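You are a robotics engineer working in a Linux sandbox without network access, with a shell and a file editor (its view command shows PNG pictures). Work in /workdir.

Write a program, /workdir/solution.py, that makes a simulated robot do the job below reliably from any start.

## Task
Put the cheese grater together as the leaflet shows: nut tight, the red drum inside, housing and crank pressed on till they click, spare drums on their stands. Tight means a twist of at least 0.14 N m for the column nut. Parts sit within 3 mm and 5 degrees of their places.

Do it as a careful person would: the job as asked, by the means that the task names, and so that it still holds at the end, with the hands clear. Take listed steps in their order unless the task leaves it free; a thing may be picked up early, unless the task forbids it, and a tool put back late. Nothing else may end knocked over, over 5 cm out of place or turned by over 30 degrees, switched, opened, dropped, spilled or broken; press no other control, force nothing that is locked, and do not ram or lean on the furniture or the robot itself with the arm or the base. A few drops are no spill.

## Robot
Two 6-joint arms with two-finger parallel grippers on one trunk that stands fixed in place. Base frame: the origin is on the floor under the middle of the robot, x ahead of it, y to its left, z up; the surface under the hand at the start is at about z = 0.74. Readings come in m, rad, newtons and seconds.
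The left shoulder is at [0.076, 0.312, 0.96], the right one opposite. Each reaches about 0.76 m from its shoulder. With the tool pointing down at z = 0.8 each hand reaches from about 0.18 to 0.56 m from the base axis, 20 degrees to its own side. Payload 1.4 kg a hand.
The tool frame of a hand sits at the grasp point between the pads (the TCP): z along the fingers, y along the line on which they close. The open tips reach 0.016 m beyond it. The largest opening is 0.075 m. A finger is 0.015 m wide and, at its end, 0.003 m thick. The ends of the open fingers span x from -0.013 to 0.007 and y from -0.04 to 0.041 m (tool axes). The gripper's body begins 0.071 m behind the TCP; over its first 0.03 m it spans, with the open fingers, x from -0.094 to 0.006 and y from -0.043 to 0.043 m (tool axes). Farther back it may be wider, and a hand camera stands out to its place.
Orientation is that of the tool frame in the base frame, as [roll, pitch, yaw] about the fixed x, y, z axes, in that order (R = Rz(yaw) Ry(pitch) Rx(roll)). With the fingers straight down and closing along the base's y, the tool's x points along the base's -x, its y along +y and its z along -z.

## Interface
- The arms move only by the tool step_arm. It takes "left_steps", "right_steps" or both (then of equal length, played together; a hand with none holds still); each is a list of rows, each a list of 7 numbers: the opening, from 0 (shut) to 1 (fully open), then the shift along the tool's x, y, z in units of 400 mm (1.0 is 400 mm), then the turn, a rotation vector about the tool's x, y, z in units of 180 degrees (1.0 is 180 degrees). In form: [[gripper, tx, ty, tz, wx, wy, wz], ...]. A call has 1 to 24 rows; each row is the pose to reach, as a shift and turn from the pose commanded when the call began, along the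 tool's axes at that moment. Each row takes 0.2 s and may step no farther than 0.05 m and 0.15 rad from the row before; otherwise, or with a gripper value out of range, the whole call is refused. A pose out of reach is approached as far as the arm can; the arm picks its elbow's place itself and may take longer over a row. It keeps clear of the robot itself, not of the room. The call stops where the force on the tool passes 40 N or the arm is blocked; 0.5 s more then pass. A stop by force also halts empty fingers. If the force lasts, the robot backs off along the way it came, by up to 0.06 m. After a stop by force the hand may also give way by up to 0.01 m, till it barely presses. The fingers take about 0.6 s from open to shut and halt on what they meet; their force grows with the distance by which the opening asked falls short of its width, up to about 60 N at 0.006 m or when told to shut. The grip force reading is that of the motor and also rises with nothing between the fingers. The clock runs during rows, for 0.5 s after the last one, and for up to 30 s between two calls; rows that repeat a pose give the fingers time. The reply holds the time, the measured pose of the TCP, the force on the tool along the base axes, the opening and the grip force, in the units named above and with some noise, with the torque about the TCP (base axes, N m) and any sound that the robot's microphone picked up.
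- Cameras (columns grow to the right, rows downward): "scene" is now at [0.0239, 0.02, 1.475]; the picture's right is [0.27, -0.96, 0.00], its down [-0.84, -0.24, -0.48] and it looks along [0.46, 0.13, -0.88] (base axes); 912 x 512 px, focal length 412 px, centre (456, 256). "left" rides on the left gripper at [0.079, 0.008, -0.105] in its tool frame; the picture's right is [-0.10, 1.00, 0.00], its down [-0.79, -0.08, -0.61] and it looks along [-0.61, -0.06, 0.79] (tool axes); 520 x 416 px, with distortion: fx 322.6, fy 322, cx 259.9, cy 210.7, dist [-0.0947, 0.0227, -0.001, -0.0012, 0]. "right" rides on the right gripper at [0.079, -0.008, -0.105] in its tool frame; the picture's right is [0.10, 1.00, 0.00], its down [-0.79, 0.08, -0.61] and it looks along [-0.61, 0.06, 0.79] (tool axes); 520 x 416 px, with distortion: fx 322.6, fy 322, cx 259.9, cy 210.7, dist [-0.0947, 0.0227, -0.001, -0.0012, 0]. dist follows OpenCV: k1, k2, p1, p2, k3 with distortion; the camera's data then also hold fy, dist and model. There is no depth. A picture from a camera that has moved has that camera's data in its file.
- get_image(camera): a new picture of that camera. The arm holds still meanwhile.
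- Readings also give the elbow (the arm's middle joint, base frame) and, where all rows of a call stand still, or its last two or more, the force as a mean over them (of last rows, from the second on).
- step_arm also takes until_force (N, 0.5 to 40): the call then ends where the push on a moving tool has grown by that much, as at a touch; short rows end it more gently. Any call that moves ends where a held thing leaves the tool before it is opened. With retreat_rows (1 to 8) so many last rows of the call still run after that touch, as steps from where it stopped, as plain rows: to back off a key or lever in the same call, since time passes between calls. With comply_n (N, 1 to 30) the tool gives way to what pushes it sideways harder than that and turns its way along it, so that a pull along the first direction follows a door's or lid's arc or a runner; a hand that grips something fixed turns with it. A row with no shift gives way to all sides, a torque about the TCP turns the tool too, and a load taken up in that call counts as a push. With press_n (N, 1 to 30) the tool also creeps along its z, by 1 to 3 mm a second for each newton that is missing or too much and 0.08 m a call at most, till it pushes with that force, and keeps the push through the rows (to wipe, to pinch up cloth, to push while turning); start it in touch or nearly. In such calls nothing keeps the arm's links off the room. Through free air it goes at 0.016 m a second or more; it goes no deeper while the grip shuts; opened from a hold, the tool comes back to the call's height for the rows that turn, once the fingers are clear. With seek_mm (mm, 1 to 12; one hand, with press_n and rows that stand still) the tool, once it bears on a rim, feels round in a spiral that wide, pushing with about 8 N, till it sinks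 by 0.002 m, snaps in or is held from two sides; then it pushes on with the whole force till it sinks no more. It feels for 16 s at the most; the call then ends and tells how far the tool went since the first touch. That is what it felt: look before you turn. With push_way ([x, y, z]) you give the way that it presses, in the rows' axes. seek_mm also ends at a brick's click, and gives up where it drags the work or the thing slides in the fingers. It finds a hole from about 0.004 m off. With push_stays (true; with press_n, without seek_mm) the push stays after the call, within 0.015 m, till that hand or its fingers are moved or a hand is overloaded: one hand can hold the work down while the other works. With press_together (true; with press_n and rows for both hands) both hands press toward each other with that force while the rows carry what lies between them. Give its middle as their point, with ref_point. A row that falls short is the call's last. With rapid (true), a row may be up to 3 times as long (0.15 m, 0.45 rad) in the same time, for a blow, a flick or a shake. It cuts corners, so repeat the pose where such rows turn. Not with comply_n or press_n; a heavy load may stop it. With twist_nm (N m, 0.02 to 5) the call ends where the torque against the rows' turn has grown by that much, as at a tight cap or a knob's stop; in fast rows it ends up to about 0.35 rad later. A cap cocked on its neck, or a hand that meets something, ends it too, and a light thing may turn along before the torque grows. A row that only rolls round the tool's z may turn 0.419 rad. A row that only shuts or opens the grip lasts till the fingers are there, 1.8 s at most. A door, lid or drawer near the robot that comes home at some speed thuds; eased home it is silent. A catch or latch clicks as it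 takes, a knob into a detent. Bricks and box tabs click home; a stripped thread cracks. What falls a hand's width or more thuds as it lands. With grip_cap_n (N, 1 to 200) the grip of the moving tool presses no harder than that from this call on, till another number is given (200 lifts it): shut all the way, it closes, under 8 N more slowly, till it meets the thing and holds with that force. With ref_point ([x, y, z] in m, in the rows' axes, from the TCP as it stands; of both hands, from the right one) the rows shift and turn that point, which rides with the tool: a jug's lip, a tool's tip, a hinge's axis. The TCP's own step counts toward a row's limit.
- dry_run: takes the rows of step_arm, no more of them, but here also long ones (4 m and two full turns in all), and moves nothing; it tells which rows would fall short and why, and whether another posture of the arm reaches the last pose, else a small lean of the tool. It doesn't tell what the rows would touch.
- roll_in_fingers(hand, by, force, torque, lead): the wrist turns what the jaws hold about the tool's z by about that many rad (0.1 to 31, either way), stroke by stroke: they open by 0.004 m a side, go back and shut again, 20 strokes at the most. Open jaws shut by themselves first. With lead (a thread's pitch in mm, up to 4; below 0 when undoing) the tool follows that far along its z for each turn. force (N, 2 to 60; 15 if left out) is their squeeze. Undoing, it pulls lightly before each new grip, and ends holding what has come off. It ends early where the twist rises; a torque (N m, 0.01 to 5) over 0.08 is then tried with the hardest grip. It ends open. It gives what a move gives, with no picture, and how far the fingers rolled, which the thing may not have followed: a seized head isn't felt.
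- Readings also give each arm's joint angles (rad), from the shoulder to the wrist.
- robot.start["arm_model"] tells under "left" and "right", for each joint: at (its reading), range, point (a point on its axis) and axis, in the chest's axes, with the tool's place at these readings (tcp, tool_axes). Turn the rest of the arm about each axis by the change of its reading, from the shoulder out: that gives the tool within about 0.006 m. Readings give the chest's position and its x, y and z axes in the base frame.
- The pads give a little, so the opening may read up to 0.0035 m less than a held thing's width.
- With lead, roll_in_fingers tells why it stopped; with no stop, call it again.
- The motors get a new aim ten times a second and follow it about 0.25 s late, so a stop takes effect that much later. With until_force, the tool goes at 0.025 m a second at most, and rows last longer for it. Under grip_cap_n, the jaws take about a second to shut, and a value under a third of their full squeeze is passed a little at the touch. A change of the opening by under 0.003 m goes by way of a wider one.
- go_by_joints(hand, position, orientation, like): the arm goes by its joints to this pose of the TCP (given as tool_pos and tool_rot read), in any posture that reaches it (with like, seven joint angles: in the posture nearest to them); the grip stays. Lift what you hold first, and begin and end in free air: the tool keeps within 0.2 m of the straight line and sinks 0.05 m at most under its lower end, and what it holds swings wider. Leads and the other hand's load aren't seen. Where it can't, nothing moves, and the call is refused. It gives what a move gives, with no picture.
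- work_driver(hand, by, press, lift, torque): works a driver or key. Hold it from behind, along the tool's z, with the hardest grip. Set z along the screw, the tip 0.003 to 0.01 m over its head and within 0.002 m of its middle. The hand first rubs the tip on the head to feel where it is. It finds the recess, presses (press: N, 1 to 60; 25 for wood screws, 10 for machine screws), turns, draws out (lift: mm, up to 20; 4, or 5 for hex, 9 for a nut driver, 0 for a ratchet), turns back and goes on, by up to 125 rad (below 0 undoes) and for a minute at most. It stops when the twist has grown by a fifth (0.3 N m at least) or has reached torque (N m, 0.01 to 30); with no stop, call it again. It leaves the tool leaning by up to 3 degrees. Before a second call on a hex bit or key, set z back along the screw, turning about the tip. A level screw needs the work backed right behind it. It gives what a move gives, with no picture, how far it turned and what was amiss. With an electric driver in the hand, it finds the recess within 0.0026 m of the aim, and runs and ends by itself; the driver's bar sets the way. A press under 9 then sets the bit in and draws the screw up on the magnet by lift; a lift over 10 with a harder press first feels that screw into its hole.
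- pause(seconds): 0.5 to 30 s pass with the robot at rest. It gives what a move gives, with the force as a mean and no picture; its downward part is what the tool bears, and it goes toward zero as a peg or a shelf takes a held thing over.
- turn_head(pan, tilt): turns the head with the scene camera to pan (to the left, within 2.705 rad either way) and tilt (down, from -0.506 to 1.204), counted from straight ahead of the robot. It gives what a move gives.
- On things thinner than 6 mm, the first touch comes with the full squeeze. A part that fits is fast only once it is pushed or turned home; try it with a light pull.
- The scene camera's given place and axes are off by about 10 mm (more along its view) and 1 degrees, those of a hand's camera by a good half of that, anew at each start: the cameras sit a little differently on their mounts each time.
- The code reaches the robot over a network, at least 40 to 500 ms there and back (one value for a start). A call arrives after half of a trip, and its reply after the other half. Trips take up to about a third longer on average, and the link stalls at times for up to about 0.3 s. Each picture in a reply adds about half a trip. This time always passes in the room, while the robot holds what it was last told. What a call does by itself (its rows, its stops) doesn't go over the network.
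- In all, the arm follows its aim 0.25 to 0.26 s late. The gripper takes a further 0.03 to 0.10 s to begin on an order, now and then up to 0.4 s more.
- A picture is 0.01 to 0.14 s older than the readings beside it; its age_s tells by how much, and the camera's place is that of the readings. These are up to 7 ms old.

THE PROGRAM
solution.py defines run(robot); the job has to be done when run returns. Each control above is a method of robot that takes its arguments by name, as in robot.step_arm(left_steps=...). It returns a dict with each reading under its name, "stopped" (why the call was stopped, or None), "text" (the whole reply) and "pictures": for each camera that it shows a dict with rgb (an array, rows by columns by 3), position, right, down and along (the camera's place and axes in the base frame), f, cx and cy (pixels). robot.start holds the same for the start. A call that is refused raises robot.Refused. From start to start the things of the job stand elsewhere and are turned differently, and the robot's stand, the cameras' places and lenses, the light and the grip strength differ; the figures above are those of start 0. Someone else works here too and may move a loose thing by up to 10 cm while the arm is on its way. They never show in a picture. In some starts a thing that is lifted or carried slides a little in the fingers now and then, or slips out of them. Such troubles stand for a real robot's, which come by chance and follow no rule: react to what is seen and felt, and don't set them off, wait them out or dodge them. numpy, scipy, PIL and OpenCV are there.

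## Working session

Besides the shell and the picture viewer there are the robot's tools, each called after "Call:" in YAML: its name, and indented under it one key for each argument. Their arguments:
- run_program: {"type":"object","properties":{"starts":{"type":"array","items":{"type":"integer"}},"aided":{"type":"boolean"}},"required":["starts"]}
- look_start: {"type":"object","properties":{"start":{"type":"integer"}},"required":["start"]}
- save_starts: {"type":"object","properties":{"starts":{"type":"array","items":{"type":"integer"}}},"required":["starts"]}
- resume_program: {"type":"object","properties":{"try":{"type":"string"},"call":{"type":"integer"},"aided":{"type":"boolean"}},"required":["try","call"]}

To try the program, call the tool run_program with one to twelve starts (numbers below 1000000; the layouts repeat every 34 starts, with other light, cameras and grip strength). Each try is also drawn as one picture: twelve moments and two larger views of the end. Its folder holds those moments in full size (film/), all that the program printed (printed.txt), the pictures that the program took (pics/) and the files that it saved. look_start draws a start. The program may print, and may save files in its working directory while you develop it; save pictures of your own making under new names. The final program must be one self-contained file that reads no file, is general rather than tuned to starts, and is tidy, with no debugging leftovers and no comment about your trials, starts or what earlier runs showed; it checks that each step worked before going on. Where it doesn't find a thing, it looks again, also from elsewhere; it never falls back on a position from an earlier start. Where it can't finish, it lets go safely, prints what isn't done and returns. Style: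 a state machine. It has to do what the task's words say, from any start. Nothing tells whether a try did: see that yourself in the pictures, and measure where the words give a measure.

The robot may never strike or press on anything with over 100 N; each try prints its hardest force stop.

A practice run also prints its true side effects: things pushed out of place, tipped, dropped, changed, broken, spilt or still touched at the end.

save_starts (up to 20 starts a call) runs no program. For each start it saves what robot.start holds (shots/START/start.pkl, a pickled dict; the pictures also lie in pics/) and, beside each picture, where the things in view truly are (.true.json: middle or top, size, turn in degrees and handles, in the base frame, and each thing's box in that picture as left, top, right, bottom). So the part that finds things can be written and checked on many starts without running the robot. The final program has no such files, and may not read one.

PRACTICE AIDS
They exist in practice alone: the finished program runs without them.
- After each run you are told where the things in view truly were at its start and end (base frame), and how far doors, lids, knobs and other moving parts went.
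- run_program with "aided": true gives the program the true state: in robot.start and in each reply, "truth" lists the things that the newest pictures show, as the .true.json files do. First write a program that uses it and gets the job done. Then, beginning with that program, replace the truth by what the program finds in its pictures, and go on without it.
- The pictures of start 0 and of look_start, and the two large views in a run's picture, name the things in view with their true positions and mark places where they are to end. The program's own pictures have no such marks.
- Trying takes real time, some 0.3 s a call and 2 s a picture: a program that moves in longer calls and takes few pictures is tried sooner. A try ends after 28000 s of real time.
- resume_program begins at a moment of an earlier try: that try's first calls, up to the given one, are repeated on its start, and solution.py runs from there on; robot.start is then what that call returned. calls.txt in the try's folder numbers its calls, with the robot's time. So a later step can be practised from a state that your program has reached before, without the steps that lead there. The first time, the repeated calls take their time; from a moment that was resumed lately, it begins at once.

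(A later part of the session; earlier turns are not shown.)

```bash
cd /workdir; cat src/d_kit.py src/e_belief.py
```

```text
# ----------------------------------------------------------------------------
# The kit: shapes in mm, each in its own axes with z up from its underside
# ----------------------------------------------------------------------------

TABLE = 0.74
ALONG_X = rot(EY * np.pi / 2)
ON_X, ON_Y, ANY = (0, 180), (90, 270), range(0, 360, 15)


class Grip:
    """A place for the pads, the headings of the line on which they close, and the width there.

    depth is how far from the fingertips the place lies; headings count about the z of `axes`.
    A grip that is not `firm` serves to move a part on the board, but not to fit it.
    """

    def __init__(self, at, headings, width, depth, cost=0.0, axes=None, firm=True):
        self.T, self.headings, self.firm = pose(np.array(at) * MM, axes), headings, firm
        self.width, self.depth, self.cost = width * MM, depth * MM, cost

    def hand(self, heading, lean, flip):
        R = rot(EZ * (heading - 90) * DEG) @ rot(EY * (180 - lean) * DEG) @ rot(EZ * np.pi * flip)
        return self.T @ pose(R=R) @ pose([0.2 * self.depth, 0, self.depth - 16 * MM])


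class Kind:
    """A shape: its mesh, its solids, its symmetry about z and the ways it can lie.

    fold is 0 for a round shape. A rest is the direction, in the shape's axes, that points down.
    """

    def __init__(self, surfaces, solids, fold=1, rests=(), grips=(), spacing=1.5, clear=False, unpainted=(0, 0),
                 lean_step=10):
        self.mesh = Mesh(surfaces, spacing * MM, clear)
        pts, normals = self.mesh.skin(700)
        painted = (pts[:, 2] <= unpainted[0] * MM) | (pts[:, 2] >= unpainted[1] * MM)
        self.paint = pts[painted][:260], normals[painted][:260]
        self.solids, self.fold, self.grips, self.lean_step = solids, fold, grips, lean_step
        self.hull = np.vstack([solid.samples() for solid in solids])
        self.clarity = 0.34 if clear else 0.42
        self.rests = [frame_z(-unit(down)).T for down in rests]

    def ways_to_lie(self, step=20):
        """Every rest, turned about the vertical in steps as far as that makes a difference."""
        for R in self.rests:
            sweep = {0: 1, 1: 360, 2: 180}[self.fold] if abs(R[2, 2]) > 0.99 else 360
            yield from (rot(EZ * yaw * DEG) @ R for yaw in range(0, sweep, step))

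    def laid(self, R, xy, floor):
        """The pose, turned by R, that has its middle over xy and its lowest point on the floor."""
        return pose([*(xy[:2] - (R @ self.mesh.middle)[:2]), floor - (self.mesh.vertices @ R[2]).min()], R)


def stand_at(x):
    return lathe([(22.3, 14), (22, 14), (22, 20.4), (18.9, 23.5), (0, 23.5)], (x, 44.3, 0))


BOARD = Kind(
    [block(430, 165, 1, 0, 12), block(430, 5.8, 1, 12, 35.3, (0, 159, 0))],
    [Solid(430, 165, 0, 0, 12), Solid(430, 6, 0, 0, 38, (0, 159, 0))],
    rests=[-EZ], spacing=6)
BASE = Kind(
    [loft([(130, 80, 20, 2), (130, 80, 20, 12.2), (128.2, 78.2, 18.2, 14), (0, 0, 0, 14)]),
     stand_at(-96), stand_at(-26),
     lathe([(25, 14), (29, 14), (29, 17.3), (27, 17.3), (25, 14)], (-24, -35, 0)),
     loft([(22.4, 61.4, 1, 14), (26, 65, 3, 14), (26, 65, 3, 18), (24, 63, 1, 18), (22.4, 61.4, 1, 14)], (55, 6, 0)),
     lathe([(2.9, 14), (2.9, 32), (0, 32)], (55, 47, 0), sides=12)],
    [Solid(130, 80, 20, 0, 14), rod(22, 0, 24, (-96, 44.3, 0)), rod(22, 0, 24, (-26, 44.3, 0)),
     rod(29, 0, 18, (-24, -35, 0)), Solid(26, 65, 3, 0, 18, (55, 6, 0)), rod(3, 0, 32, (55, 47, 0))],
    rests=[-EZ])
COLUMN = Kind(
    [block(22, 61.1, 0.3, 0, 5.6), lathe([(3.7, 5.6), (3.4, 5.6), (3.4, 0)], (0, 41, 0), sides=16),
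     loft([(17.3, 15.3, 4, 5.6), (17, 15, 4, 5.6), (17, 15, 4, 65.3), (12.5, 10.5, 2, 65.3), (12.5, 10.5, 2, 83.2),
           (10.5, 8.5, 1, 85.2), (0, 0, 0, 85.2)], (0, -41.3, 0))],
    [Solid(22, 61, 0, 0, 6), Solid(17, 15, 4, 0, 66, (0, -41, 0)), Solid(12.5, 10.5, 2, 0, 86, (0, -41, 0))],
    rests=[-EZ, (1, 0, 0.083), (-1, 0, 0.083), (0, -1, 0.083), (0, 0.652, 0.758)],
    grips=[Grip((0, -41, 52), ON_X, 34, 14), Grip((0, -41, 52), ON_Y, 30, 14)])
NUT = Kind(
    [lathe([(0, 0), (13.9, 0), (13.9, 16.1), (0, 18)])],
    [rod(14, 0, 18)],
    fold=0, rests=[-EZ, EX], grips=[Grip((0, 0, 11), range(0, 360, 5), 28, 6)], lean_step=5)
DRUM = Kind(
    [lathe([(0, 70.5), (23, 70.5), (23, 0), (29.1, 0), (29.1, 8.7), (26, 8.7), (26, 21.5), (26, 60), (26, 70.5),
            (23.5, 74.6), (0, 74.6)]),
     lathe([(8.2, 74.6), (7.9, 74.6), (7.9, 82.9), (5.4, 82.9), (5.4, 97.6), (0, 97.6)], sides=16)],
    [rod(29, 0, 9), rod(26, 0, 75), rod(8, 0, 99)],
    fold=0, rests=[-EZ, (1, 0, 0.05)], unpainted=(20, 62),
    grips=[Grip((0, 0, 56), ANY, 52, 12), Grip((0, 0, 4), ANY, 58, 6, 0.5)])
SHAFT = Kind(
    [lathe([(5.77, 83.5), (5.77, 97.6), (0, 97.6)], R=rot(EZ * np.pi / 6), sides=6)], [rod(6, 83, 99)], spacing=0.5)
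HOUSING = Kind(
    [lathe([(28.2, -36.9), (30.5, -36.9), (30.5, 36.9), (8, 36.9), (8, 34), (28.2, 34), (28.2, -36.9)],
           (0, 0, 50.7), ALONG_X),
     loft([(25.1, 22.2, 4.5, 71), (25.1, 22.2, 4.5, 96), (21.8, 18.9, 2, 96), (21.8, 18.9, 2, 73)], (-2.6, 0, 0)),
     loft([(14, 12.5, 2, 20), (14, 12.5, 2, 0), (17, 15.4, 3, 0), (17, 15.4, 3, 24.7)], (-2.6, 0, 0))],
    [rod(30.5, -37, 37, (0, 0, 51), ALONG_X), Solid(25, 22, 4, 51, 98, (-2.5, 0, 0)),
     Solid(17, 15, 3, 0, 51, (-2.5, 0, 0))],
    rests=[-EZ, EZ, EX, -EX, (0, 0.956, -0.292), (0, -0.956, -0.292), (0, 0.983, 0.182), (0, -0.983, 0.182)],
    grips=[Grip((-2.5, 0, 87), ON_Y, 44, 11), Grip((-2.5, 0, 94), ON_X, 50, 7, 0.3),
           Grip((-2.5, 0, 51), ON_Y, 61, 12, 0.4)])
CRANK = Kind(
    [lathe([(0, 0), (11, 0), (11, 21), (0, 21)], sides=24), block(27.5, 6.5, 1, 15.5, 21, (27.5, 0, 0)),
     lathe([(0, 14.5), (11, 14.5), (11, 52.6), (7.5, 56), (0, 56)], (55, 0, 0), sides=24)],
    [rod(11, 0, 21), Solid(27.5, 6.5, 0, 15, 21, (27.5, 0, 0)), rod(11, 14.5, 56, (55, 0, 0))],
    rests=[-EY, EY],
    grips=[Grip((25, 0, 18.2), ON_X, 5.5, 5, axes=ALONG_X), Grip((55, 0, 38), ANY, 22, 7, firm=False)])
CHUTE = Kind(
    [loft([(26.6, 23.4, 3, 0), (28.9, 25.7, 7.8, 0), (28.9, 25.7, 7.8, 8), (25.6, 22.6, 4, 11), (25.6, 22.6, 4, 53.6),
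           (22.1, 19.1, 2, 53.6), (22.1, 19.1, 2, 11), (26.6, 23.4, 3, 11), (26.6, 23.4, 3, 0)])],
    [Solid(29, 26, 7, 0, 11), Solid(25.5, 22.5, 4, 0, 55)],
    fold=2, rests=[-EZ, EZ, (1, 0, 0.075), (0, 1, 0.075)], clear=True,
    grips=[Grip((0, 0, 40), ON_X, 51, 12), Grip((0, 0, 40), ON_Y, 45, 12)])
PUSHER = Kind(
    [loft([(0, 0, 0, 0), (20, 17.9, 1.5, 0), (20, 17.9, 1.5, 60.3)]), block(25, 22.4, 3.5, 60.3, 63.1),
     lathe([(11.4, 63.1), (11.1, 63.1), (11.1, 80.1), (8.9, 82.3), (0, 82.3)], sides=24)],
    [Solid(20, 18, 1, 0, 61), Solid(25.5, 22.5, 3, 60, 64), rod(11, 0, 83)],
    fold=2, rests=[-EZ, (1, 0, -0.083), (0, 1, -0.075)],
    grips=[Grip((0, 0, 76), ANY, 22, 7), Grip((0, 0, 40), ON_X, 40, 10, 0.3), Grip((0, 0, 40), ON_Y, 36, 10, 0.3)])
CUP = Kind(
    [lathe([(0, 0), (23.9, 0), (28.5, 51.3), (24.8, 51.3), (20.2, 4.7), (0, 4.7)])],
    [rod(25.5, 0, 52), rod(27, 17, 52), rod(28.5, 35, 52)],
    fold=0, rests=[-EZ, EZ, (1, 0, -0.088)], grips=[Grip((0, 0, 45), ANY, 57, 11)])
LEAN = rot(-EX * 30 * DEG)
LEAFLET = Kind([block(210, 1, 0.5, 0, 305, R=LEAN)], [Solid(220, 50, 0, 0, 315, (0, 45, -26), LEAN)],
               rests=[-EZ], spacing=6)

# A colour is log(red / green) and log(green / blue) beside the board's, and their deviations.
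PALE, CLEAR, DARK, GREY = "pale", "clear", "dark", (-0.21, -0.39, 0.09, 0.13)
PURPLE, GREEN, BLUE = (0.17, -0.78, 0.18, 0.35), (-0.62, 0.3, 0.25, 0.35), (-0.58, -0.85, 0.3, 0.4)
RED, ORANGE, YELLOW = (0.98, 0.1, 0.35, 0.28), (0.5, 0.65, 0.15, 0.35), (0.12, 1.3, 0.12, 0.55)


class Step:
    """One step of the leaflet. Places are in mm in the base's axes: x to the right, y away, z up.

    The part goes on its support along `way` and may touch it over the last `stroke` of that way.
    It is brought to `hover` before that, and the hand lets go of it `short` of its seat.
    A part that clicks has to be pressed over the last `catch`. Only some `hands` can fit it.
    """

    def __init__(self, kind, colour, support, seat, stroke, way=-EZ, turn=None, hover=12, short=0, catch=0,
                 hands=HANDS):
        self.kind, self.colour, self.support, self.hands = kind, colour, support, hands
        self.seat, self.way = pose(np.array(seat) * MM, turn), way
        self.stroke, self.hover, self.short, self.catch = stroke * MM, hover * MM, short * MM, catch * MM


KIT = {
    "column": Step(COLUMN, PALE, "base", (55, 6, 14), 18),
    "nut": Step(NUT, PURPLE, "base", (55, 47, 20), 12, short=6.5),
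    "green drum": Step(DRUM, GREEN, "base", (-96, 44.3, 14.8), 10),
    "blue drum": Step(DRUM, BLUE, "base", (-26, 44.3, 14.8), 10),
    "housing": Step(HOUSING, PALE, "column", (57.6, -35.2, 80), 20, catch=5),
    "red drum": Step(DRUM, RED, "housing", (11.3, -35.2, 131), 66, EX, ALONG_X, hover=34, short=7, hands=["left"]),
    "crank": Step(CRANK, DARK, "housing", (95.5, -35.2, 131), 15, -EX, ALONG_X, catch=4, hands=["right"]),
    "chute": Step(CHUTE, CLEAR, "housing", (55, -35.2, 169), 10),
    "pusher": Step(PUSHER, ORANGE, "housing", (55, -35.2, 163), 61),
    "cup": Step(CUP, YELLOW, "base", (-24, -35, 14), 4),
}


# ----------------------------------------------------------------------------
# What is known of the arms, the cameras and the things: one Kalman filter
# ----------------------------------------------------------------------------

class Belief:
    """The joint covariance of all estimates; each owner keeps and corrects its own values."""

    def __init__(self):
        self.cov = np.zeros((0, 0))
        self.owners = []

    def enrol(self, owner, cov):
        owner.slot = slice(len(self.cov), len(self.cov) + len(cov))
        self.cov = block_diag(self.cov, cov) if len(self.cov) else cov
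        self.owners.append(owner)

    def rows(self, slot):
        return np.eye(len(self.cov))[slot]

    def doubt(self, J):
        return J @ self.cov @ J.T

    def redefine(self, slot, J, noise):
        """The errors in a slot become J times the present errors, plus noise."""
        across = J @ self.cov
        self.cov[slot], self.cov[:, slot] = across, across.T
        self.cov[slot, slot] = across @ J.T + noise

    def learn(self, J, H, b):
        """Takes in a measurement of J times the errors, given by its normal equations."""
        gain = self.cov @ J.T @ np.linalg.inv(np.eye(len(H)) + H @ self.doubt(J))
        step = gain @ b
        self.cov = self.cov - gain @ H @ J @ self.cov
        self.cov = (self.cov + self.cov.T) / 2
        for owner in self.owners:
            owner.correct(step[owner.slot])


class Frame:
    """An estimated pose, in the room or riding on another frame."""

    def __init__(self, belief, parent, local, cov):
        self.belief, self.parent, self.local = belief, parent, local
        belief.enrol(self, cov)

    @property
    def T(self):
        return self.local if self.parent is None else self.parent.T @ self.local

    def correct(self, step):
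        self.local = nudged(self.local, step)

    def slopes(self):
        """How this frame moves in the room with each error."""
        own = self.belief.rows(self.slot)
        if self.parent is None:
            return own
        P = self.parent.T
        return both(P) @ own + carry(P[:3, :3] @ self.local[:3, 3]) @ self.parent.slopes()

    def seen_from(self, other):
        """This frame's pose in the axes of another, and how that moves with each error."""
        if other is None:
            return self.T, self.slopes()
        A, B = other.T, self.T
        return inv(A) @ B, both(A).T @ (self.slopes() - carry(B[:3, 3] - A[:3, 3]) @ other.slopes())

    def ride_on(self, parent):
        self.local, J = self.seen_from(parent)
        self.parent = parent
        self.belief.redefine(self.slot, J, 0)

    def put(self, parent, local, cov):
        self.parent, self.local = parent, local
        self.belief.redefine(self.slot, 0 * self.belief.rows(self.slot), cov)

    def slack(self, cov, about):
        """What an unseen motion, given in the axes of the pose `about` and around its origin, adds to the doubt."""
        about = about if self.parent is None else inv(self.parent.T) @ about
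        A = carry(self.local[:3, 3] - about[:3, 3]) @ both(about)
        return A @ cov @ A.T

    def loosen(self, cov, about):
        self.belief.cov[self.slot, self.slot] += self.slack(cov, about)


class Lens:
    """The errors, in pixels, of a camera's stated focal length and centre."""

    def __init__(self, belief):
        self.error = np.zeros(3)
        belief.enrol(self, np.eye(3))

    def correct(self, step):
        self.error = self.error + step


class Camera(Frame):
    """A camera's place on its mount, its lens, and the colour that the board has in its pictures."""

    def __init__(self, belief, name, parent, local, cov):
        super().__init__(belief, parent, local, cov)
        self.name, self.lens, self.cast = name, Lens(belief), np.array([5.0, 0.27, 0.49])


class Tool(Frame):
    """Where a hand truly is, given the motor readings: joint zeros, sag, play and the stand."""

    ZERO = np.array([14, 14, 14, 35, 30, 35]) * 1e-3
    SAG, SAG_DOUBT = np.array([[0, 1, 1.5, 4, 4, 4], [0, 1, 1.5, 4, 4, 4]]) * 1e-3
    PLAY, PLAY_DOUBT = np.array([[0, 1, 1, 2, 2, 2], [0, 1, 1, 2, 2, 2]]) * 1e-3
    WOBBLE = np.array([1.0, 0.7, 0.7, 1.5, 2.0, 2.0]) * 1e-3

    def __init__(self, belief, chain, q):
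        self.belief, self.chain, self.q = belief, chain, q
        self.terms = np.array([np.zeros(6), self.SAG, self.PLAY, np.zeros(6)])
        self.foot = pose(chain.points[0])
        doubts = np.r_[self.ZERO, self.SAG_DOUBT, self.PLAY_DOUBT, self.WOBBLE]
        belief.enrol(self, block_diag(spread(8, 0.6), np.diag(doubts ** 2)))
        self.parent, self.local = None, self.place(q)

    @property
    def stand(self):
        return self.foot @ pose(-self.chain.points[0])

    def factors(self, q):
        """What the terms of each joint's error are multiplied by: 1, gravity's torque, its sign, 1."""
        links = self.chain.links(q)
        joints = np.array([apply(T, p) for T, p in zip(links, self.chain.points)])
        axes = np.array([T[:3, :3] @ a for T, a in zip(links, self.chain.axes)])
        hand = apply(links[5] @ self.chain.home, [-0.04, 0, -0.11])
        torque = np.zeros(6)
        for weight, at, borne_by in ((12, joints[2], 2), (9, joints[3], 3), (5, joints[4], 4), (10, hand, 6)):
            lever = at - joints
            torque[:borne_by] += weight * (axes[:, 1] * lever[:, 0] - axes[:, 0] * lever[:, 1])[:borne_by]
        return np.array([np.ones(6), torque, np.tanh(torque / 0.05), np.ones(6)])

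    def bend(self, q):
        return (self.terms * self.factors(q)).sum(0)

    def place(self, q):
        return self.stand @ self.chain.forward(q + self.bend(q))

    def joints_for(self, T):
        """The readings at which the hand truly stands at T."""
        bent = self.chain.inverse(inv(self.stand) @ T)[0][0]
        return bent - self.bend(bent - self.bend(bent))

    def correct(self, step):
        self.foot = nudged(self.foot, step[:6])
        self.terms = self.terms + step[6:].reshape(4, 6)
        self.local = self.place(self.q)

    def slopes(self):
        J = both(self.foot) @ self.chain.jacobian(self.q + self.bend(self.q))
        own = np.hstack([carry(self.T[:3, 3] - self.foot[:3, 3])] + [J * f for f in self.factors(self.q)])
        return own @ self.belief.rows(self.slot)

    def follow(self, q):
        """Takes new readings; what was learnt of the unsteady part fades as the joints move."""
        keep = np.exp(-norm(q - self.q) / 0.5) * (1 - 0.3 * np.tanh(np.abs(q - self.q) / 0.01))
        slot = slice(self.slot.stop - 6, self.slot.stop)
        self.belief.redefine(slot, keep[:, None] * self.belief.rows(slot), np.diag((1 - keep ** 2) * self.WOBBLE ** 2))
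        self.terms[3] *= keep
        self.q, self.local = q, self.place(q)
```

```bash
cd /workdir; cat src/f_track.py src/g_body.py
```

```text
# ----------------------------------------------------------------------------
# Fitting a shape to the edges in a picture
# ----------------------------------------------------------------------------

class Contour:
    """The edge points that a shape shows when it stands at A in a camera's axes."""

    def __init__(self, view, kind, A, screens=(), most=320):
        mesh = kind.mesh
        self.view, self.pitch = view, 3.0
        per_pixel = max(norm(apply(A, mesh.middle)), 0.1) / view.focal[0]
        i, rim = mesh.outline(inv(A)[:3, 3], self.pitch * per_pixel)
        pts = apply(A, mesh.points[i])
        keep = view.shows(view.project(pts)) & (pts[:, 2] > 0.02)
        if keep.sum() > 2 * most:
            self.pitch = max(self.pitch, mesh.spacing / per_pixel) * keep.sum() / (2 * most)
            few = mesh.rank[i] < mesh.spacing / (self.pitch * per_pixel)
            i, rim, pts, keep = i[few], rim[few], pts[few], keep[few]
        bare = ~mesh.hides(A, pts)
        keep &= bare
        for screen, B in screens:
            keep[keep] = ~screen.hides(B, pts[keep])
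        self.points, self.tangents, self.rim = mesh.points[i[keep]], mesh.tangents[i[keep]], rim[keep]
        self.count, self.share = int(keep.sum()), keep.sum() / max(bare.sum(), 1)

    def pixels(self, A):
        """Where the points fall in the picture, and the directions across the contour there."""
        pts = apply(A, self.points)
        uv = self.view.project(pts)
        along = unit(self.view.project(pts + 1e-4 * self.tangents @ A[:3, :3].T) - uv)
        return uv, along[:, ::-1] * [1, -1]

    def slopes(self, A):
        """How each pixel moves with the shape's shift and turn and with the lens errors."""
        pts = apply(A, self.points)
        uv = self.view.project(pts)
        shift = np.moveaxis(self.view.project(pts + 1e-5 * np.eye(3)[:, None]) - uv, 0, 2) / 1e-5
        turn = np.cross((pts - A[:3, 3])[:, None], shift)
        zoom = ((uv - self.view.centre) / self.view.focal)[..., None]
        return np.concatenate([shift, turn, zoom, np.broadcast_to(np.eye(2), (len(uv), 2, 2))], 2)


def paint_pixels(view, kind, A, screens=()):
    """Pixels at which a shape that stands at A in the camera's axes shows its own colour."""
    pts, normals = kind.paint
    pts = apply(A, pts[(normals * unit(inv(A)[:3, 3] - pts)).sum(1) > 0.25])
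    pts = pts[view.shows(view.project(pts)) & (pts[:, 2] > 0.02)]
    for screen, B in [(kind.mesh, A), *screens]:
        pts = pts[~screen.hides(B, pts)]
    return view.project(pts)


class Fit:
    """The pose near a guess that best explains a picture's edges, and how well it does."""

    FEWEST = 14

    def __init__(self, view, kind, guess, doubt, screens=()):
        self.view, self.kind, self.guess, self.screens = view, kind, guess, screens
        self.doubt = doubt if len(doubt) == 9 else block_diag(doubt, np.zeros((3, 3)))
        self.step, self.quality = np.zeros(9), 0.0
        self.contour = Contour(view, kind, guess, screens)
        if not self.visible:
            return
        slopes = self.contour.slopes(guess)
        blur = np.sqrt(np.einsum("nai,ij,naj->", slopes, self.doubt, slopes) / (2 * len(slopes)))
        if blur > 2.5:
            self.search(slopes)
        for sigma in (3.5, 2.3, 1.5, 1.0) if blur > 2 else (2.3, 1.5, 1.0) if blur > 1 else (1.5, 1.0):
            if self.step.any():
                self.contour = Contour(view, kind, self.A, screens)
            if self.visible:
                self.refine(sigma)

    @property
    def A(self):
        return nudged(self.guess, self.step[:6])

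    @property
    def visible(self):
        return self.contour.count >= self.FEWEST

    def search(self, slopes):
        """Tries shifts in the picture, together with the most doubtful other motions."""
        mean = slopes.mean(0)
        cov = mean @ self.doubt @ mean.T + np.eye(2)
        follow = self.doubt @ mean.T @ np.linalg.inv(cov)
        sizes, ways = np.linalg.eigh(self.doubt - follow @ mean @ self.doubt)
        root = ways * np.sqrt(np.maximum(sizes, 0))
        _, sizes, ways = np.linalg.svd((slopes - mean).reshape(-1, 9) @ root / np.sqrt(len(slopes)), False)
        counts = np.minimum(np.round(sizes[:3] * 0.45), (4, 2, 1)).astype(int)
        trials = np.stack(np.meshgrid(*[np.arange(-n, n + 1) * 2.4 / (n + 0.7) for n in counts]), -1).reshape(-1, 3)
        reach = int(min(3.2 * np.sqrt(cov.diagonal().max()), 60))
        shifts = square(reach, 2 if reach < 30 else 3)
        far = (shifts @ np.linalg.inv(cov) * shifts).sum(1)
        shifts, far = shifts[far < 12], far[far < 12]
        best, stride = -np.inf, 1 + self.contour.count // 200
        for trial in trials[(trials ** 2).sum(1) < 7]:
            step = root @ ways[:3].T @ trial
            uv, normal = self.contour.pixels(nudged(self.guess, step[:6]))
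            score = self.view.match(uv[::stride], normal[::stride], shifts) - 0.004 * (far + trial @ trial)
            if score.max() > best:
                best, self.step = score.max(), step + follow @ shifts[score.argmax()]

    def refine(self, sigma):
        A, start = self.A, self.step
        uv, normal = self.contour.pixels(A)
        J = np.einsum("na,nai->ni", normal, self.contour.slopes(A))
        offsets, strengths = self.view.edges_across(uv, normal, int(2.5 * sigma + 2))
        beside = rivals(uv, normal, self.contour.pitch)
        drawn = np.r_[start[:6], 0, 0, 0]
        for _ in range(4):
            miss, trust = pull(offsets - (J @ (self.step - drawn))[:, None], strengths, beside, sigma)
            weighted = J.T * (trust / sigma ** 2)
            self.H, self.b = weighted @ J, weighted @ (1.3 * miss + J @ self.step)
            self.step = self.doubt @ np.linalg.solve(np.eye(9) + self.H @ self.doubt, self.b)
        offsets = offsets - (J @ (self.step - drawn))[:, None]
        self.quality = float((strengths * np.exp(-0.5 * offsets ** 2)).max(1).mean())

    def evidence(self):
        """The normal equations of the fit, weakened by what the shape's model cannot be trusted for."""
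        middle = apply(self.A, self.contour.points.mean(0))
        away = carry(self.A[:3, 3] - middle) @ both(frame_z(middle))
        floor = away @ spread(0.1 + norm(middle) * np.array([0.6, 0.6, 4.0]), np.array([0.35, 0.35, 0.15])) @ away.T
        soften = np.linalg.inv(np.eye(9) + self.H @ block_diag(floor, np.zeros((3, 3))))
        return soften @ self.H, soften @ self.b

    def surprise(self):
        """Squared number of deviations by which the fit disagrees with the guess."""
        H, b = self.evidence()
        step = np.linalg.lstsq(H[:6, :6], b[:6], rcond=1e-7)[0]
        return float(step @ np.linalg.solve(np.eye(9) + H @ self.doubt, b)[:6])


# ----------------------------------------------------------------------------
# The robot's own shape; the hand is given in mm in the tool's axes
# ----------------------------------------------------------------------------

OPEN = 0.075
MOUNTS = {"left": pose([0.079, 0.0078, -0.104], rot([-0.497, -0.5477, 1.6017])),
          "right": pose([0.079, -0.0078, -0.1045], rot([-0.5335, -0.4845, 1.415]))}
FINGER_SECTIONS = [  # z, back x, front x at the pad, front x at the outside, thickness
    (-66, -90, 16, 8, 24), (-56, -88, 15, 8, 21.5), (-48, -68, 14, 8, 19), (-30, -45, 12, 7.5, 13.5),
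    (-3, -22, 8.5, 7, 5.5), (16, -6, 6, 5.5, 2.6)]


def finger_mesh(margin=1.3):
    sections = FINGER_SECTIONS + [(16 + margin, 0, 0, 0, 0)]
    rings = [[(front + margin, -margin, z), (outer + margin, thick + margin, z),
              (back - margin, thick + margin, z), (back - margin, -margin, z)]
             for z, back, front, outer, thick in sections]
    return Mesh([(np.array(rings) * MM, "sharp")], 0.05)


def finger_beads():
    """Points on a finger's pad and outside, each with the room (mm) that it wants around it."""
    sections, beads = np.array(FINGER_SECTIONS, float), []
    for z in (15.5, 9, 1, -9, -20, -33, -47, -62):
        back, front, outer, thick = (np.interp(z, sections[:, 0], column) for column in sections[:, 1:].T)
        room = 1 + (16 - z) * 0.07
        for share in np.linspace(0, 1, 2 + int((front - back) // 22)):
            beads += [(back + share * (front - back), 0, z, room), (back + share * (outer - back), thick, z, room)]
    return np.array(beads) * MM


def hand_beads(widths):
    """Balls that cover the hand at some openings: their middles for each opening, and their radii."""
    beads = np.vstack([FINGER_BEADS, FINGER_BEADS * [1, -1, 1, 1], PALM_BEADS])
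    side = np.r_[np.ones(len(FINGER_BEADS)), -np.ones(len(FINGER_BEADS)), np.zeros(len(PALM_BEADS))]
    return beads[:, :3] + np.reshape(widths, (-1, 1, 1)) / 2 * side[:, None] * EY, beads[:, 3]


FINGER_BEADS = finger_beads()
PALM_BEADS = MM * np.array(
    [(x, y, -80, 20) for x in (-82, -44, -6) for y in (-40, -14, 14, 40)]
    + [(-44, 0, z, 42) for z in (-115, -145)] + [(-44, 0, -175, 52)]
    + [(x, 0, -122, 14) for x in (10, 32, 54)] + [(87, 0, -119, 29)])
FINGER = finger_mesh()
PALM = Mesh([block(50, 52, 1, -86, -64, (-44, 0, 0)), block(31, 31, 25, -200, -86, (-44, 0, 0))], 0.05)
STALK = Mesh([block(46, 7, 1, -130, -114, (32, 0, 0)), block(15, 14, 1, -136, -104, (87, 0, 0))], 0.05)
LIMB = Mesh([block(72, 72, 55, -65, 325)], 0.05)
DECK = Kind([block(130, 440, 1, 820, 880, (45, 0, 0))], [Solid(116, 420, 0, 740, 882, (45, 0, 0))], spacing=50)


class Arm:
    """One arm: its readings, its commanded pose, its estimated true pose and its camera."""

    def __init__(self, belief, hand, start):
        self.hand = hand
        self.chain = Chain(start["arm_model"][hand], np.round(start["chest position"], 3))
        self.tool = Tool(belief, self.chain, np.array(start[hand + "_joint angles"])[Chain.USED])
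        self.camera = Camera(belief, hand, self.tool, MOUNTS[hand], spread(4.5, 0.5))
        self.load, self.load_width = None, 0.0
        self.read(start)
        self.aim, self.opening, self.anchored = self.q, OPEN, False
        self.drag, self.lead = np.zeros((2, 6)), np.zeros(6)

    @property
    def holding(self):
        return self.load is not None and self.width > 0.5 * self.load_width

    def read(self, reply):
        """Takes the joint angles from a reply, refined by the finer reading of the tool's pose."""
        q = np.array(reply[self.hand + "_joint angles"])[Chain.USED]
        T = pose(reply[self.hand + "_tool_pos"], Rotation.from_euler("xyz", reply[self.hand + "_tool_rot"]).as_matrix())
        J = self.chain.jacobian(q)
        self.q = q + J.T @ np.linalg.solve(J @ J.T + spread(0.05, 0.012) / 1e-3 ** 2, gap(self.chain.forward(q), T))
        self.width = reply[self.hand + "_grip_width"]
        self.tool.follow(self.q)

    def solve(self, T):
        """Rough readings for a stack of true tool poses, and the room left to the joints' limits."""
        q = self.chain.inverse(inv(self.tool.stand) @ T)
        shifted_q = q[0] - self.tool.terms[0]
        return shifted_q, np.minimum(q[1], np.minimum(shifted_q - self.chain.low, self.chain.high - shifted_q).min(1))

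    def beads(self, T, q, widths):
        """Balls that cover hand and forearm in a stack of postures, and their radii."""
        middles, radii = hand_beads(widths)
        elbow, wrist = (apply(self.tool.stand, p)[:, None] for p in self.chain.elbow_and_wrist(q))
        limb = wrist + (elbow - wrist) * np.linspace(0, 1, 6)[:, None]
        return np.concatenate([apply(T, middles), limb], 1), np.r_[radii, np.full(6, 0.052)]

    def meshes(self, fingers_only):
        T = self.tool.T
        meshes = [(FINGER, T @ np.diag([1, side, 1, 1]) @ pose(EY * self.width / 2)) for side in (1, -1)]
        if fingers_only:
            return meshes
        joints = [apply(self.tool.stand @ link, p) for link, p in zip(self.chain.links(self.q), self.chain.points)]
        limbs = [(LIMB, pose(a, frame_z(b - a))) for a, b in zip(joints[1:3], joints[2:4])]
        return meshes + limbs + [(PALM, T), (STALK, T)]
```

```bash
cd /workdir; cat src/h_world.py
```

```text
# ----------------------------------------------------------------------------
# The room as the cameras show it
# ----------------------------------------------------------------------------

SEARCH_ORDER = ["red drum", "green drum", "blue drum", "pusher", "cup", "nut", "crank", "housing", "column", "chute"]
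SLIDE = spread(np.array([1, 1, 0]), np.array([0, 0, 0.4]))
SHOVE = spread(np.array([8, 8, 0]), np.array([0, 0, 6]))


class Thing(Frame):
    """A part or a fixture. It is known once found, and seated once it has been fitted."""

    def __init__(self, belief, name, kind, colour=PALE):
        super().__init__(belief, None, np.eye(4), spread(0, 0))
        self.name, self.kind, self.colour = name, kind, colour
        self.known = self.seated = False

    @property
    def middle(self):
        return apply(self.T, self.kind.mesh.middle)


class World:
    """Finds things in pictures and keeps their poses, and the arms' errors, up to date."""

    HAND_ROWS = 336

    def __init__(self, start):
        self.belief = Belief()
        self.arms = [Arm(self.belief, hand, start) for hand in HANDS]
        self.head = Camera(self.belief, "scene", None, np.eye(4), spread(0, 0))
        self.base, self.board = Thing(self.belief, "base", BASE, GREY), Thing(self.belief, "board", BOARD)
        self.leaflet = Thing(self.belief, "leaflet", LEAFLET)
        self.table = np.array([[0.12, -0.85], [0.9, 0.85]])
        self.clutter = np.zeros((0, 2))
        self.shaft_turn = 0.0
        self.parts = {name: Thing(self.belief, name, step.kind, step.colour) for name, step in KIT.items()}

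    @property
    def things(self):
        return [t for t in (self.base, self.board, self.leaflet, *self.parts.values()) if t.known]

    @property
    def loose(self):
        return [self.parts[name] for name in SEARCH_ORDER if self.parts[name].parent is None]

    def other(self, arm):
        return self.arms[1 - self.arms.index(arm)]

    def support(self, part):
        return self.parts.get(KIT[part.name].support, self.base)

    def seat(self, part):
        """Where a part belongs, in the axes of its support."""
        step = KIT[part.name]
        return inv(KIT[step.support].seat) @ step.seat if step.support in KIT else step.seat

    def home(self, part):
        return self.support(part).T @ self.seat(part)

    def way(self, part):
        return self.base.T[:3, :3] @ KIT[part.name].way

    def nearest_home(self, part):
        """Of the poses in which a part is at its place, the one that is nearest to it."""
        D, fold = inv(self.home(part)) @ part.T, 0 if part.kind is CRANK else part.kind.fold
        roll = np.arctan2(D[1, 0] - D[0, 1], D[0, 0] + D[1, 1])
        return self.home(part) @ pose(R=rot(EZ * (roll - wrap(fold * roll) / fold if fold else roll)))

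    def misfit(self, part):
        """By how many mm and degrees a part is off its place."""
        T = self.nearest_home(part)
        return norm(apply(T, part.kind.mesh.middle) - part.middle) / MM, norm(gap(T, part.T)[3:]) / DEG

    def engaged(self, part):
        """Whether a part has entered its seat."""
        d, way = gap(part.T, self.nearest_home(part)), self.way(part)
        entered = -0.012 < d[:3] @ way < KIT[part.name].stroke - 2 * MM
        return entered and norm(np.cross(d[:3], way)) < 5 * MM and norm(d[3:]) < 10 * DEG

    def fix(self, part):
        part.ride_on(self.support(part))
        part.seated = True

    def bare(self, pts):
        """How far points on the board are from its blocks and cradles."""
        return cKDTree(self.clutter).query(pts[:, :2])[0] if len(self.clutter) else np.ones(len(pts))

    def aim_head(self, picture):
        axes = np.column_stack([picture["right"], picture["down"], picture["along"]])
        self.head.local = pose(picture["position"], Rotation.from_matrix(axes).as_matrix())
        self.head.loosen(spread(np.array([7, 7, 14]), 0.8), self.head.T)

    def view(self, camera, picture):
        return View.of(picture, camera, None if camera is self.head else self.HAND_ROWS)

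    def screens(self, camera, thing=None):
        """The meshes that may hide a thing from a camera, in that camera's axes."""
        meshes = [(t.kind.mesh, shifted(t.T, -3 * MM * EZ * (t is self.board))) for t in self.things if t is not thing]
        meshes += [pair for arm in self.arms for pair in arm.meshes(arm.camera is camera)]
        back = inv(camera.T)
        return [(mesh, back @ T) for mesh, T in meshes + [(DECK.mesh, np.eye(4))]]

    def floor(self, p):
        """Height of what lies under a point, and how far the point is from the nearest step in it."""
        steps = [t.kind.solids[0].beside(apply(inv(t.T), p)) for t in (self.board, self.base) if t.known]
        if len(steps) < 2:
            return TABLE + 12 * MM, 1.0
        return TABLE + 12 * MM * sum(d < 0 for d in steps), min(np.abs(steps))

    def fit(self, view, thing, slack):
        A, J = thing.seen_from(view.camera)
        J = np.vstack([J, self.belief.rows(view.camera.lens.slot)])
        doubt = self.belief.doubt(J) + J[:, thing.slot] @ slack @ J[:, thing.slot].T
        return Fit(view, thing.kind, A, doubt, self.screens(view.camera, thing)), J

    def likeness(self, view, colour):
        """How much each pixel looks like a colour, from 0 to 1."""
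        light, red, yellow = view.colours()
        if colour not in (PALE, CLEAR, DARK):
            return np.exp(-0.5 * (((red - colour[0]) / colour[2]) ** 2 + ((yellow - colour[1]) / colour[3]) ** 2))
        plain = ramp(red, -0.4, -0.3) * ramp(np.abs(yellow - 1.8 * red), 0.4, 0.25)
        if colour == DARK:
            return plain * ramp(light, -0.45, -0.85) * ramp(red, 0.12, 0.02)
        if colour == PALE:
            return plain * ramp(red, -0.02, -0.08) * ramp(light, -1.3, -0.8)
        return plain * ramp(red + 0.08 * self.over_board(view, 0.012), 0.065, 0.03) * ramp(red, -0.18, -0.12)

    def over_board(self, view, margin):
        back = inv(self.board.T)
        return view.mask(TABLE + 0.02, lambda p: BOARD.solids[0].beside(apply(back, p)) < margin).astype(np.float32)

    def painted(self, view, thing, fit):
        """How much of a fitted shape has the thing's colour."""
        if thing.colour in (PALE, CLEAR, GREY):
            return 1.0
        uv = paint_pixels(view, thing.kind, fit.A, fit.screens)
        return float(sample(self.likeness(view, thing.colour), uv).mean()) if len(uv) > 5 else 1.0

    def track(self, view, thing, motions=(), about=None):
        """Learns from a thing where it is expected, or where one of some unseen motions has taken it.

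        True: seen; False: not there; None: out of sight.
        """
        slack = spread(0, 0)
        fit, J = self.fit(view, thing, slack)
        for wider in (thing.slack(motion, about) for motion in motions):
            other = self.fit(view, thing, wider)[0]
            if other.quality > fit.quality + 0.05:
                fit, slack = other, wider
        if not fit.visible or (fit.contour.share < 0.3 and fit.contour.count < 120):
            return None
        if fit.quality < thing.kind.clarity or fit.surprise() > 40 or self.painted(view, thing, fit) < 0.15:
            return False
        before = view.camera.lens.error
        self.belief.cov[thing.slot, thing.slot] += slack
        thing.sighting = fit.quality
        self.belief.learn(J, *fit.evidence())
        change = view.camera.lens.error - before
        view.focal, view.centre = view.focal + change[0], view.centre + change[1:]
        return True

    def shaft_vote(self, view):
        """What a view tells of the red drum's hexagon: a complex number whose angle is six times its turn."""
        drum = self.parts["red drum"]
        T = inv(view.T) @ pose(drum.T[:3, 3], frame_z(drum.T[:3, 2], self.home(drum)[:3, 0]))
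        turns, screens = np.arange(12) * np.pi / 36, self.screens(view.camera, drum)
        fits = [Fit(view, SHAFT, T @ pose(R=rot(EZ * turn)), spread(0.6, 0), screens) for turn in turns]
        return np.mean([fit.quality for fit in fits] * np.exp(6j * turns))

    def balance(self, view):
        """Takes the board's wood as this camera's reference for colours."""
        grid = np.stack(np.meshgrid(np.linspace(-0.41, 0.41, 50), np.linspace(-0.15, 0.14, 20), 0.012), -1)
        pts = apply(inv(view.T) @ self.board.T, grid.reshape(-1, 3))
        pts = pts[view.shows(view.project(pts)) & (pts[:, 2] > 0)]
        for mesh, T in self.screens(view.camera, self.board):
            pts = pts[~mesh.hides(T, pts)]
        if len(pts) > 60:
            view.camera.cast = np.median(sample(view.tone, view.project(pts)), 0)

    def open_ground(self, view, thing, near=None, reach=0.0):
        """Mask of the pixels in which a thing that lies on the table could show."""
        low, high = self.table.copy()
        if self.board.known:
            (low if thing is self.leaflet else high)[0] = self.board.T[0, 3] + (0.15 if thing is self.leaflet else 0.25)
        mask = view.mask(TABLE + 0.03, lambda p: ((p[..., :2] > low - 0.02) & (p[..., :2] < high)).all(-1))
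        if near is not None:
            mask &= view.mask(near[2], lambda p: np.linalg.norm(p - near, axis=2) < reach + 1.5 * thing.kind.mesh.radius)
        for mesh, T in self.screens(view.camera, thing):
            if mesh is not BOARD.mesh and (mesh is not BASE.mesh or thing.colour == PALE) and not mesh.clear:
                corners = apply(T, mesh.vertices)[mesh.triangles]
                for triangle in np.round(view.project(corners[corners[..., 2].min(1) > 0.01])).astype(np.int32):
                    cv2.fillConvexPoly(mask, triangle, 0)
        return mask

    def sightings(self, view, thing, near=None, reach=0.0):
        """Scored poses of a thing lying on the table, from patches of its colour and from its outline."""
        kind = thing.kind
        far = norm(near - view.T[:3, 3]) if near is not None else 1.2 * (view.T[2, 3] - TABLE)
        radius = kind.mesh.radius * view.focal[0] / far
        n = int(np.clip(round(radius / 28), 1, 4))
        view, radius = view.shrunk(n), radius / n
        like = self.likeness(view, thing.colour) * self.open_ground(view, thing, near, reach)
        if thing.name in KIT and near is None:
            like = like * (0.4 + 0.6 * self.over_board(view, 0.08))
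        patches = cv2.GaussianBlur(like, (0, 0), 0.35 * radius) - 0.8 * cv2.GaussianBlur(like, (0, 0), radius)
        peaks, weakest = [] if near is None else [view.pixel(near)], max(0.04, 0.25 * patches.max())
        while len(peaks) < 5 and patches.max() > weakest and (near is None or reach):
            peaks.append(np.array(cv2.minMaxLoc(patches)[3]))
            cv2.circle(patches, peaks[-1].tolist(), int(0.9 * radius), 0, -1)
        screens, back, found = self.screens(view.camera, thing), inv(view.T), []
        shifts = square(int(0.75 * radius) + 2, 2)
        for peak in peaks:
            floor = self.floor(view.on_plane(peak, TABLE + 0.03))[0]
            for R in kind.ways_to_lie():
                height = apply(kind.laid(R, EZ, floor), kind.mesh.middle)[2]
                A = back @ kind.laid(R, view.on_plane(peak, height), floor)
                contour, paint = Contour(view, kind, A, screens, 70), paint_pixels(view, kind, A, screens)[:60]
                if contour.count >= 8 and len(paint) >= 5:
                    score = view.match(*contour.pixels(A), shifts) + 0.5 * sample(like, paint + shifts[:, None]).mean(1)
                    place = view.on_plane(peak + shifts[score.argmax()], height)
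                    found.append((score.max() * min(1, 0.6 + 0.6 * contour.share), kind.laid(R, place, floor)))
        return sorted(found, key=lambda pair: -pair[0]), view, like

    def resting_doubt(self, thing, T):
        """How freely a thing may lie, about its middle: on the base or near a step it may be propped up."""
        floor, edge = self.floor(apply(T, thing.kind.mesh.middle))
        if (edge < thing.kind.mesh.radius or floor > TABLE + 0.02) and thing.name in KIT:
            return spread(np.array([7, 7, 6]), np.array([10, 10, 7]))
        slack = 2.0 if thing.name in KIT else 0.0
        return spread(np.array([6, 6, slack]), np.array([slack, slack, 6]))

    def find(self, view, thing, near=None, reach=0.0):
        """Searches a picture for a thing that lies on the table, anywhere or near a point."""
        found, small, like = self.sightings(view, thing, near, reach)
        screens, best = self.screens(view.camera, thing), (thing.kind.clarity + 0.2, None)
        for T in [T for _, T in found[:8]] + [thing.T] * thing.known:
            middle = apply(T, thing.kind.mesh.middle)
            to_camera = both(view.T).T @ carry(T[:3, 3] - middle)
            doubt = to_camera @ self.resting_doubt(thing, T) @ to_camera.T
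            fit = Fit(view, thing.kind, inv(view.T) @ T, doubt, screens)
            paint = paint_pixels(small, thing.kind, fit.A, screens)
            if fit.visible and len(paint) >= 5 and fit.quality > thing.kind.clarity:
                score = (fit.quality + 0.6 * sample(like, paint).mean()) * min(1, 0.6 + 0.6 * fit.contour.share)
                usual = (view.T @ fit.A)[2, :3] @ thing.kind.rests[0][2] > 0.9
                best = max(best, (score + 0.04 * usual, view.T @ fit.A), key=lambda pair: pair[0])
        thing.score = best[0]
        if best[1] is None:
            return False
        thing.put(view.camera, inv(view.T) @ best[1], spread(0, 0))
        thing.ride_on(None)
        self.set_down(thing)
        thing.known = True
        self.track(view, thing)
        return True

    def set_down(self, thing):
        thing.loosen(self.resting_doubt(thing, thing.T), pose(thing.middle))

    def find_table(self, view):
        """Finds the corners of the reddish table top around the board."""
        light, red, yellow = view.colours()
        board = self.over_board(view, 0.02).astype(np.uint8)
        wood = ((red > 0.11) & (red < 0.35) & (yellow > 0.1) & (light > -0.55)).astype(np.uint8)
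        labels = cv2.connectedComponents(cv2.morphologyEx(wood | board, cv2.MORPH_OPEN, np.ones((7, 7))))[1]
        top = view.on_plane(np.argwhere(labels == np.median(labels[board > 0]))[::20, ::-1], TABLE)
        self.table = np.percentile(top[:, :2], [0.2, 99.8], axis=0)

    def find_base(self, view):
        """Finds the base, which fixes the room's level, then the board under it and the leaflet."""
        rows = view.tone[view.size[1] // 4:3 * view.size[1] // 4].reshape(-1, 3)
        view.camera.cast = np.array([np.percentile(rows[:, 0], 85), 0.27, 0.49])
        if not self.find(view, self.base):
            return False
        level = frame_z(EZ, self.base.T[:3, 0])
        self.base.put(None, BASE.laid(level, self.base.middle, TABLE + 14 * MM), spread(30 * (EX + EY), 5 * EZ))
        self.board.put(self.base, pose([0, -0.055, -0.012]), spread(4 * (EX + EY), 0.3 * EZ))
        self.base.known = self.board.known = bool(self.track(view, self.base) and self.track(view, self.board))
        if self.base.known:
            self.board.ride_on(None)
            self.balance(view)
            self.find_table(view)
            self.find(view, self.leaflet)
        return self.base.known
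```

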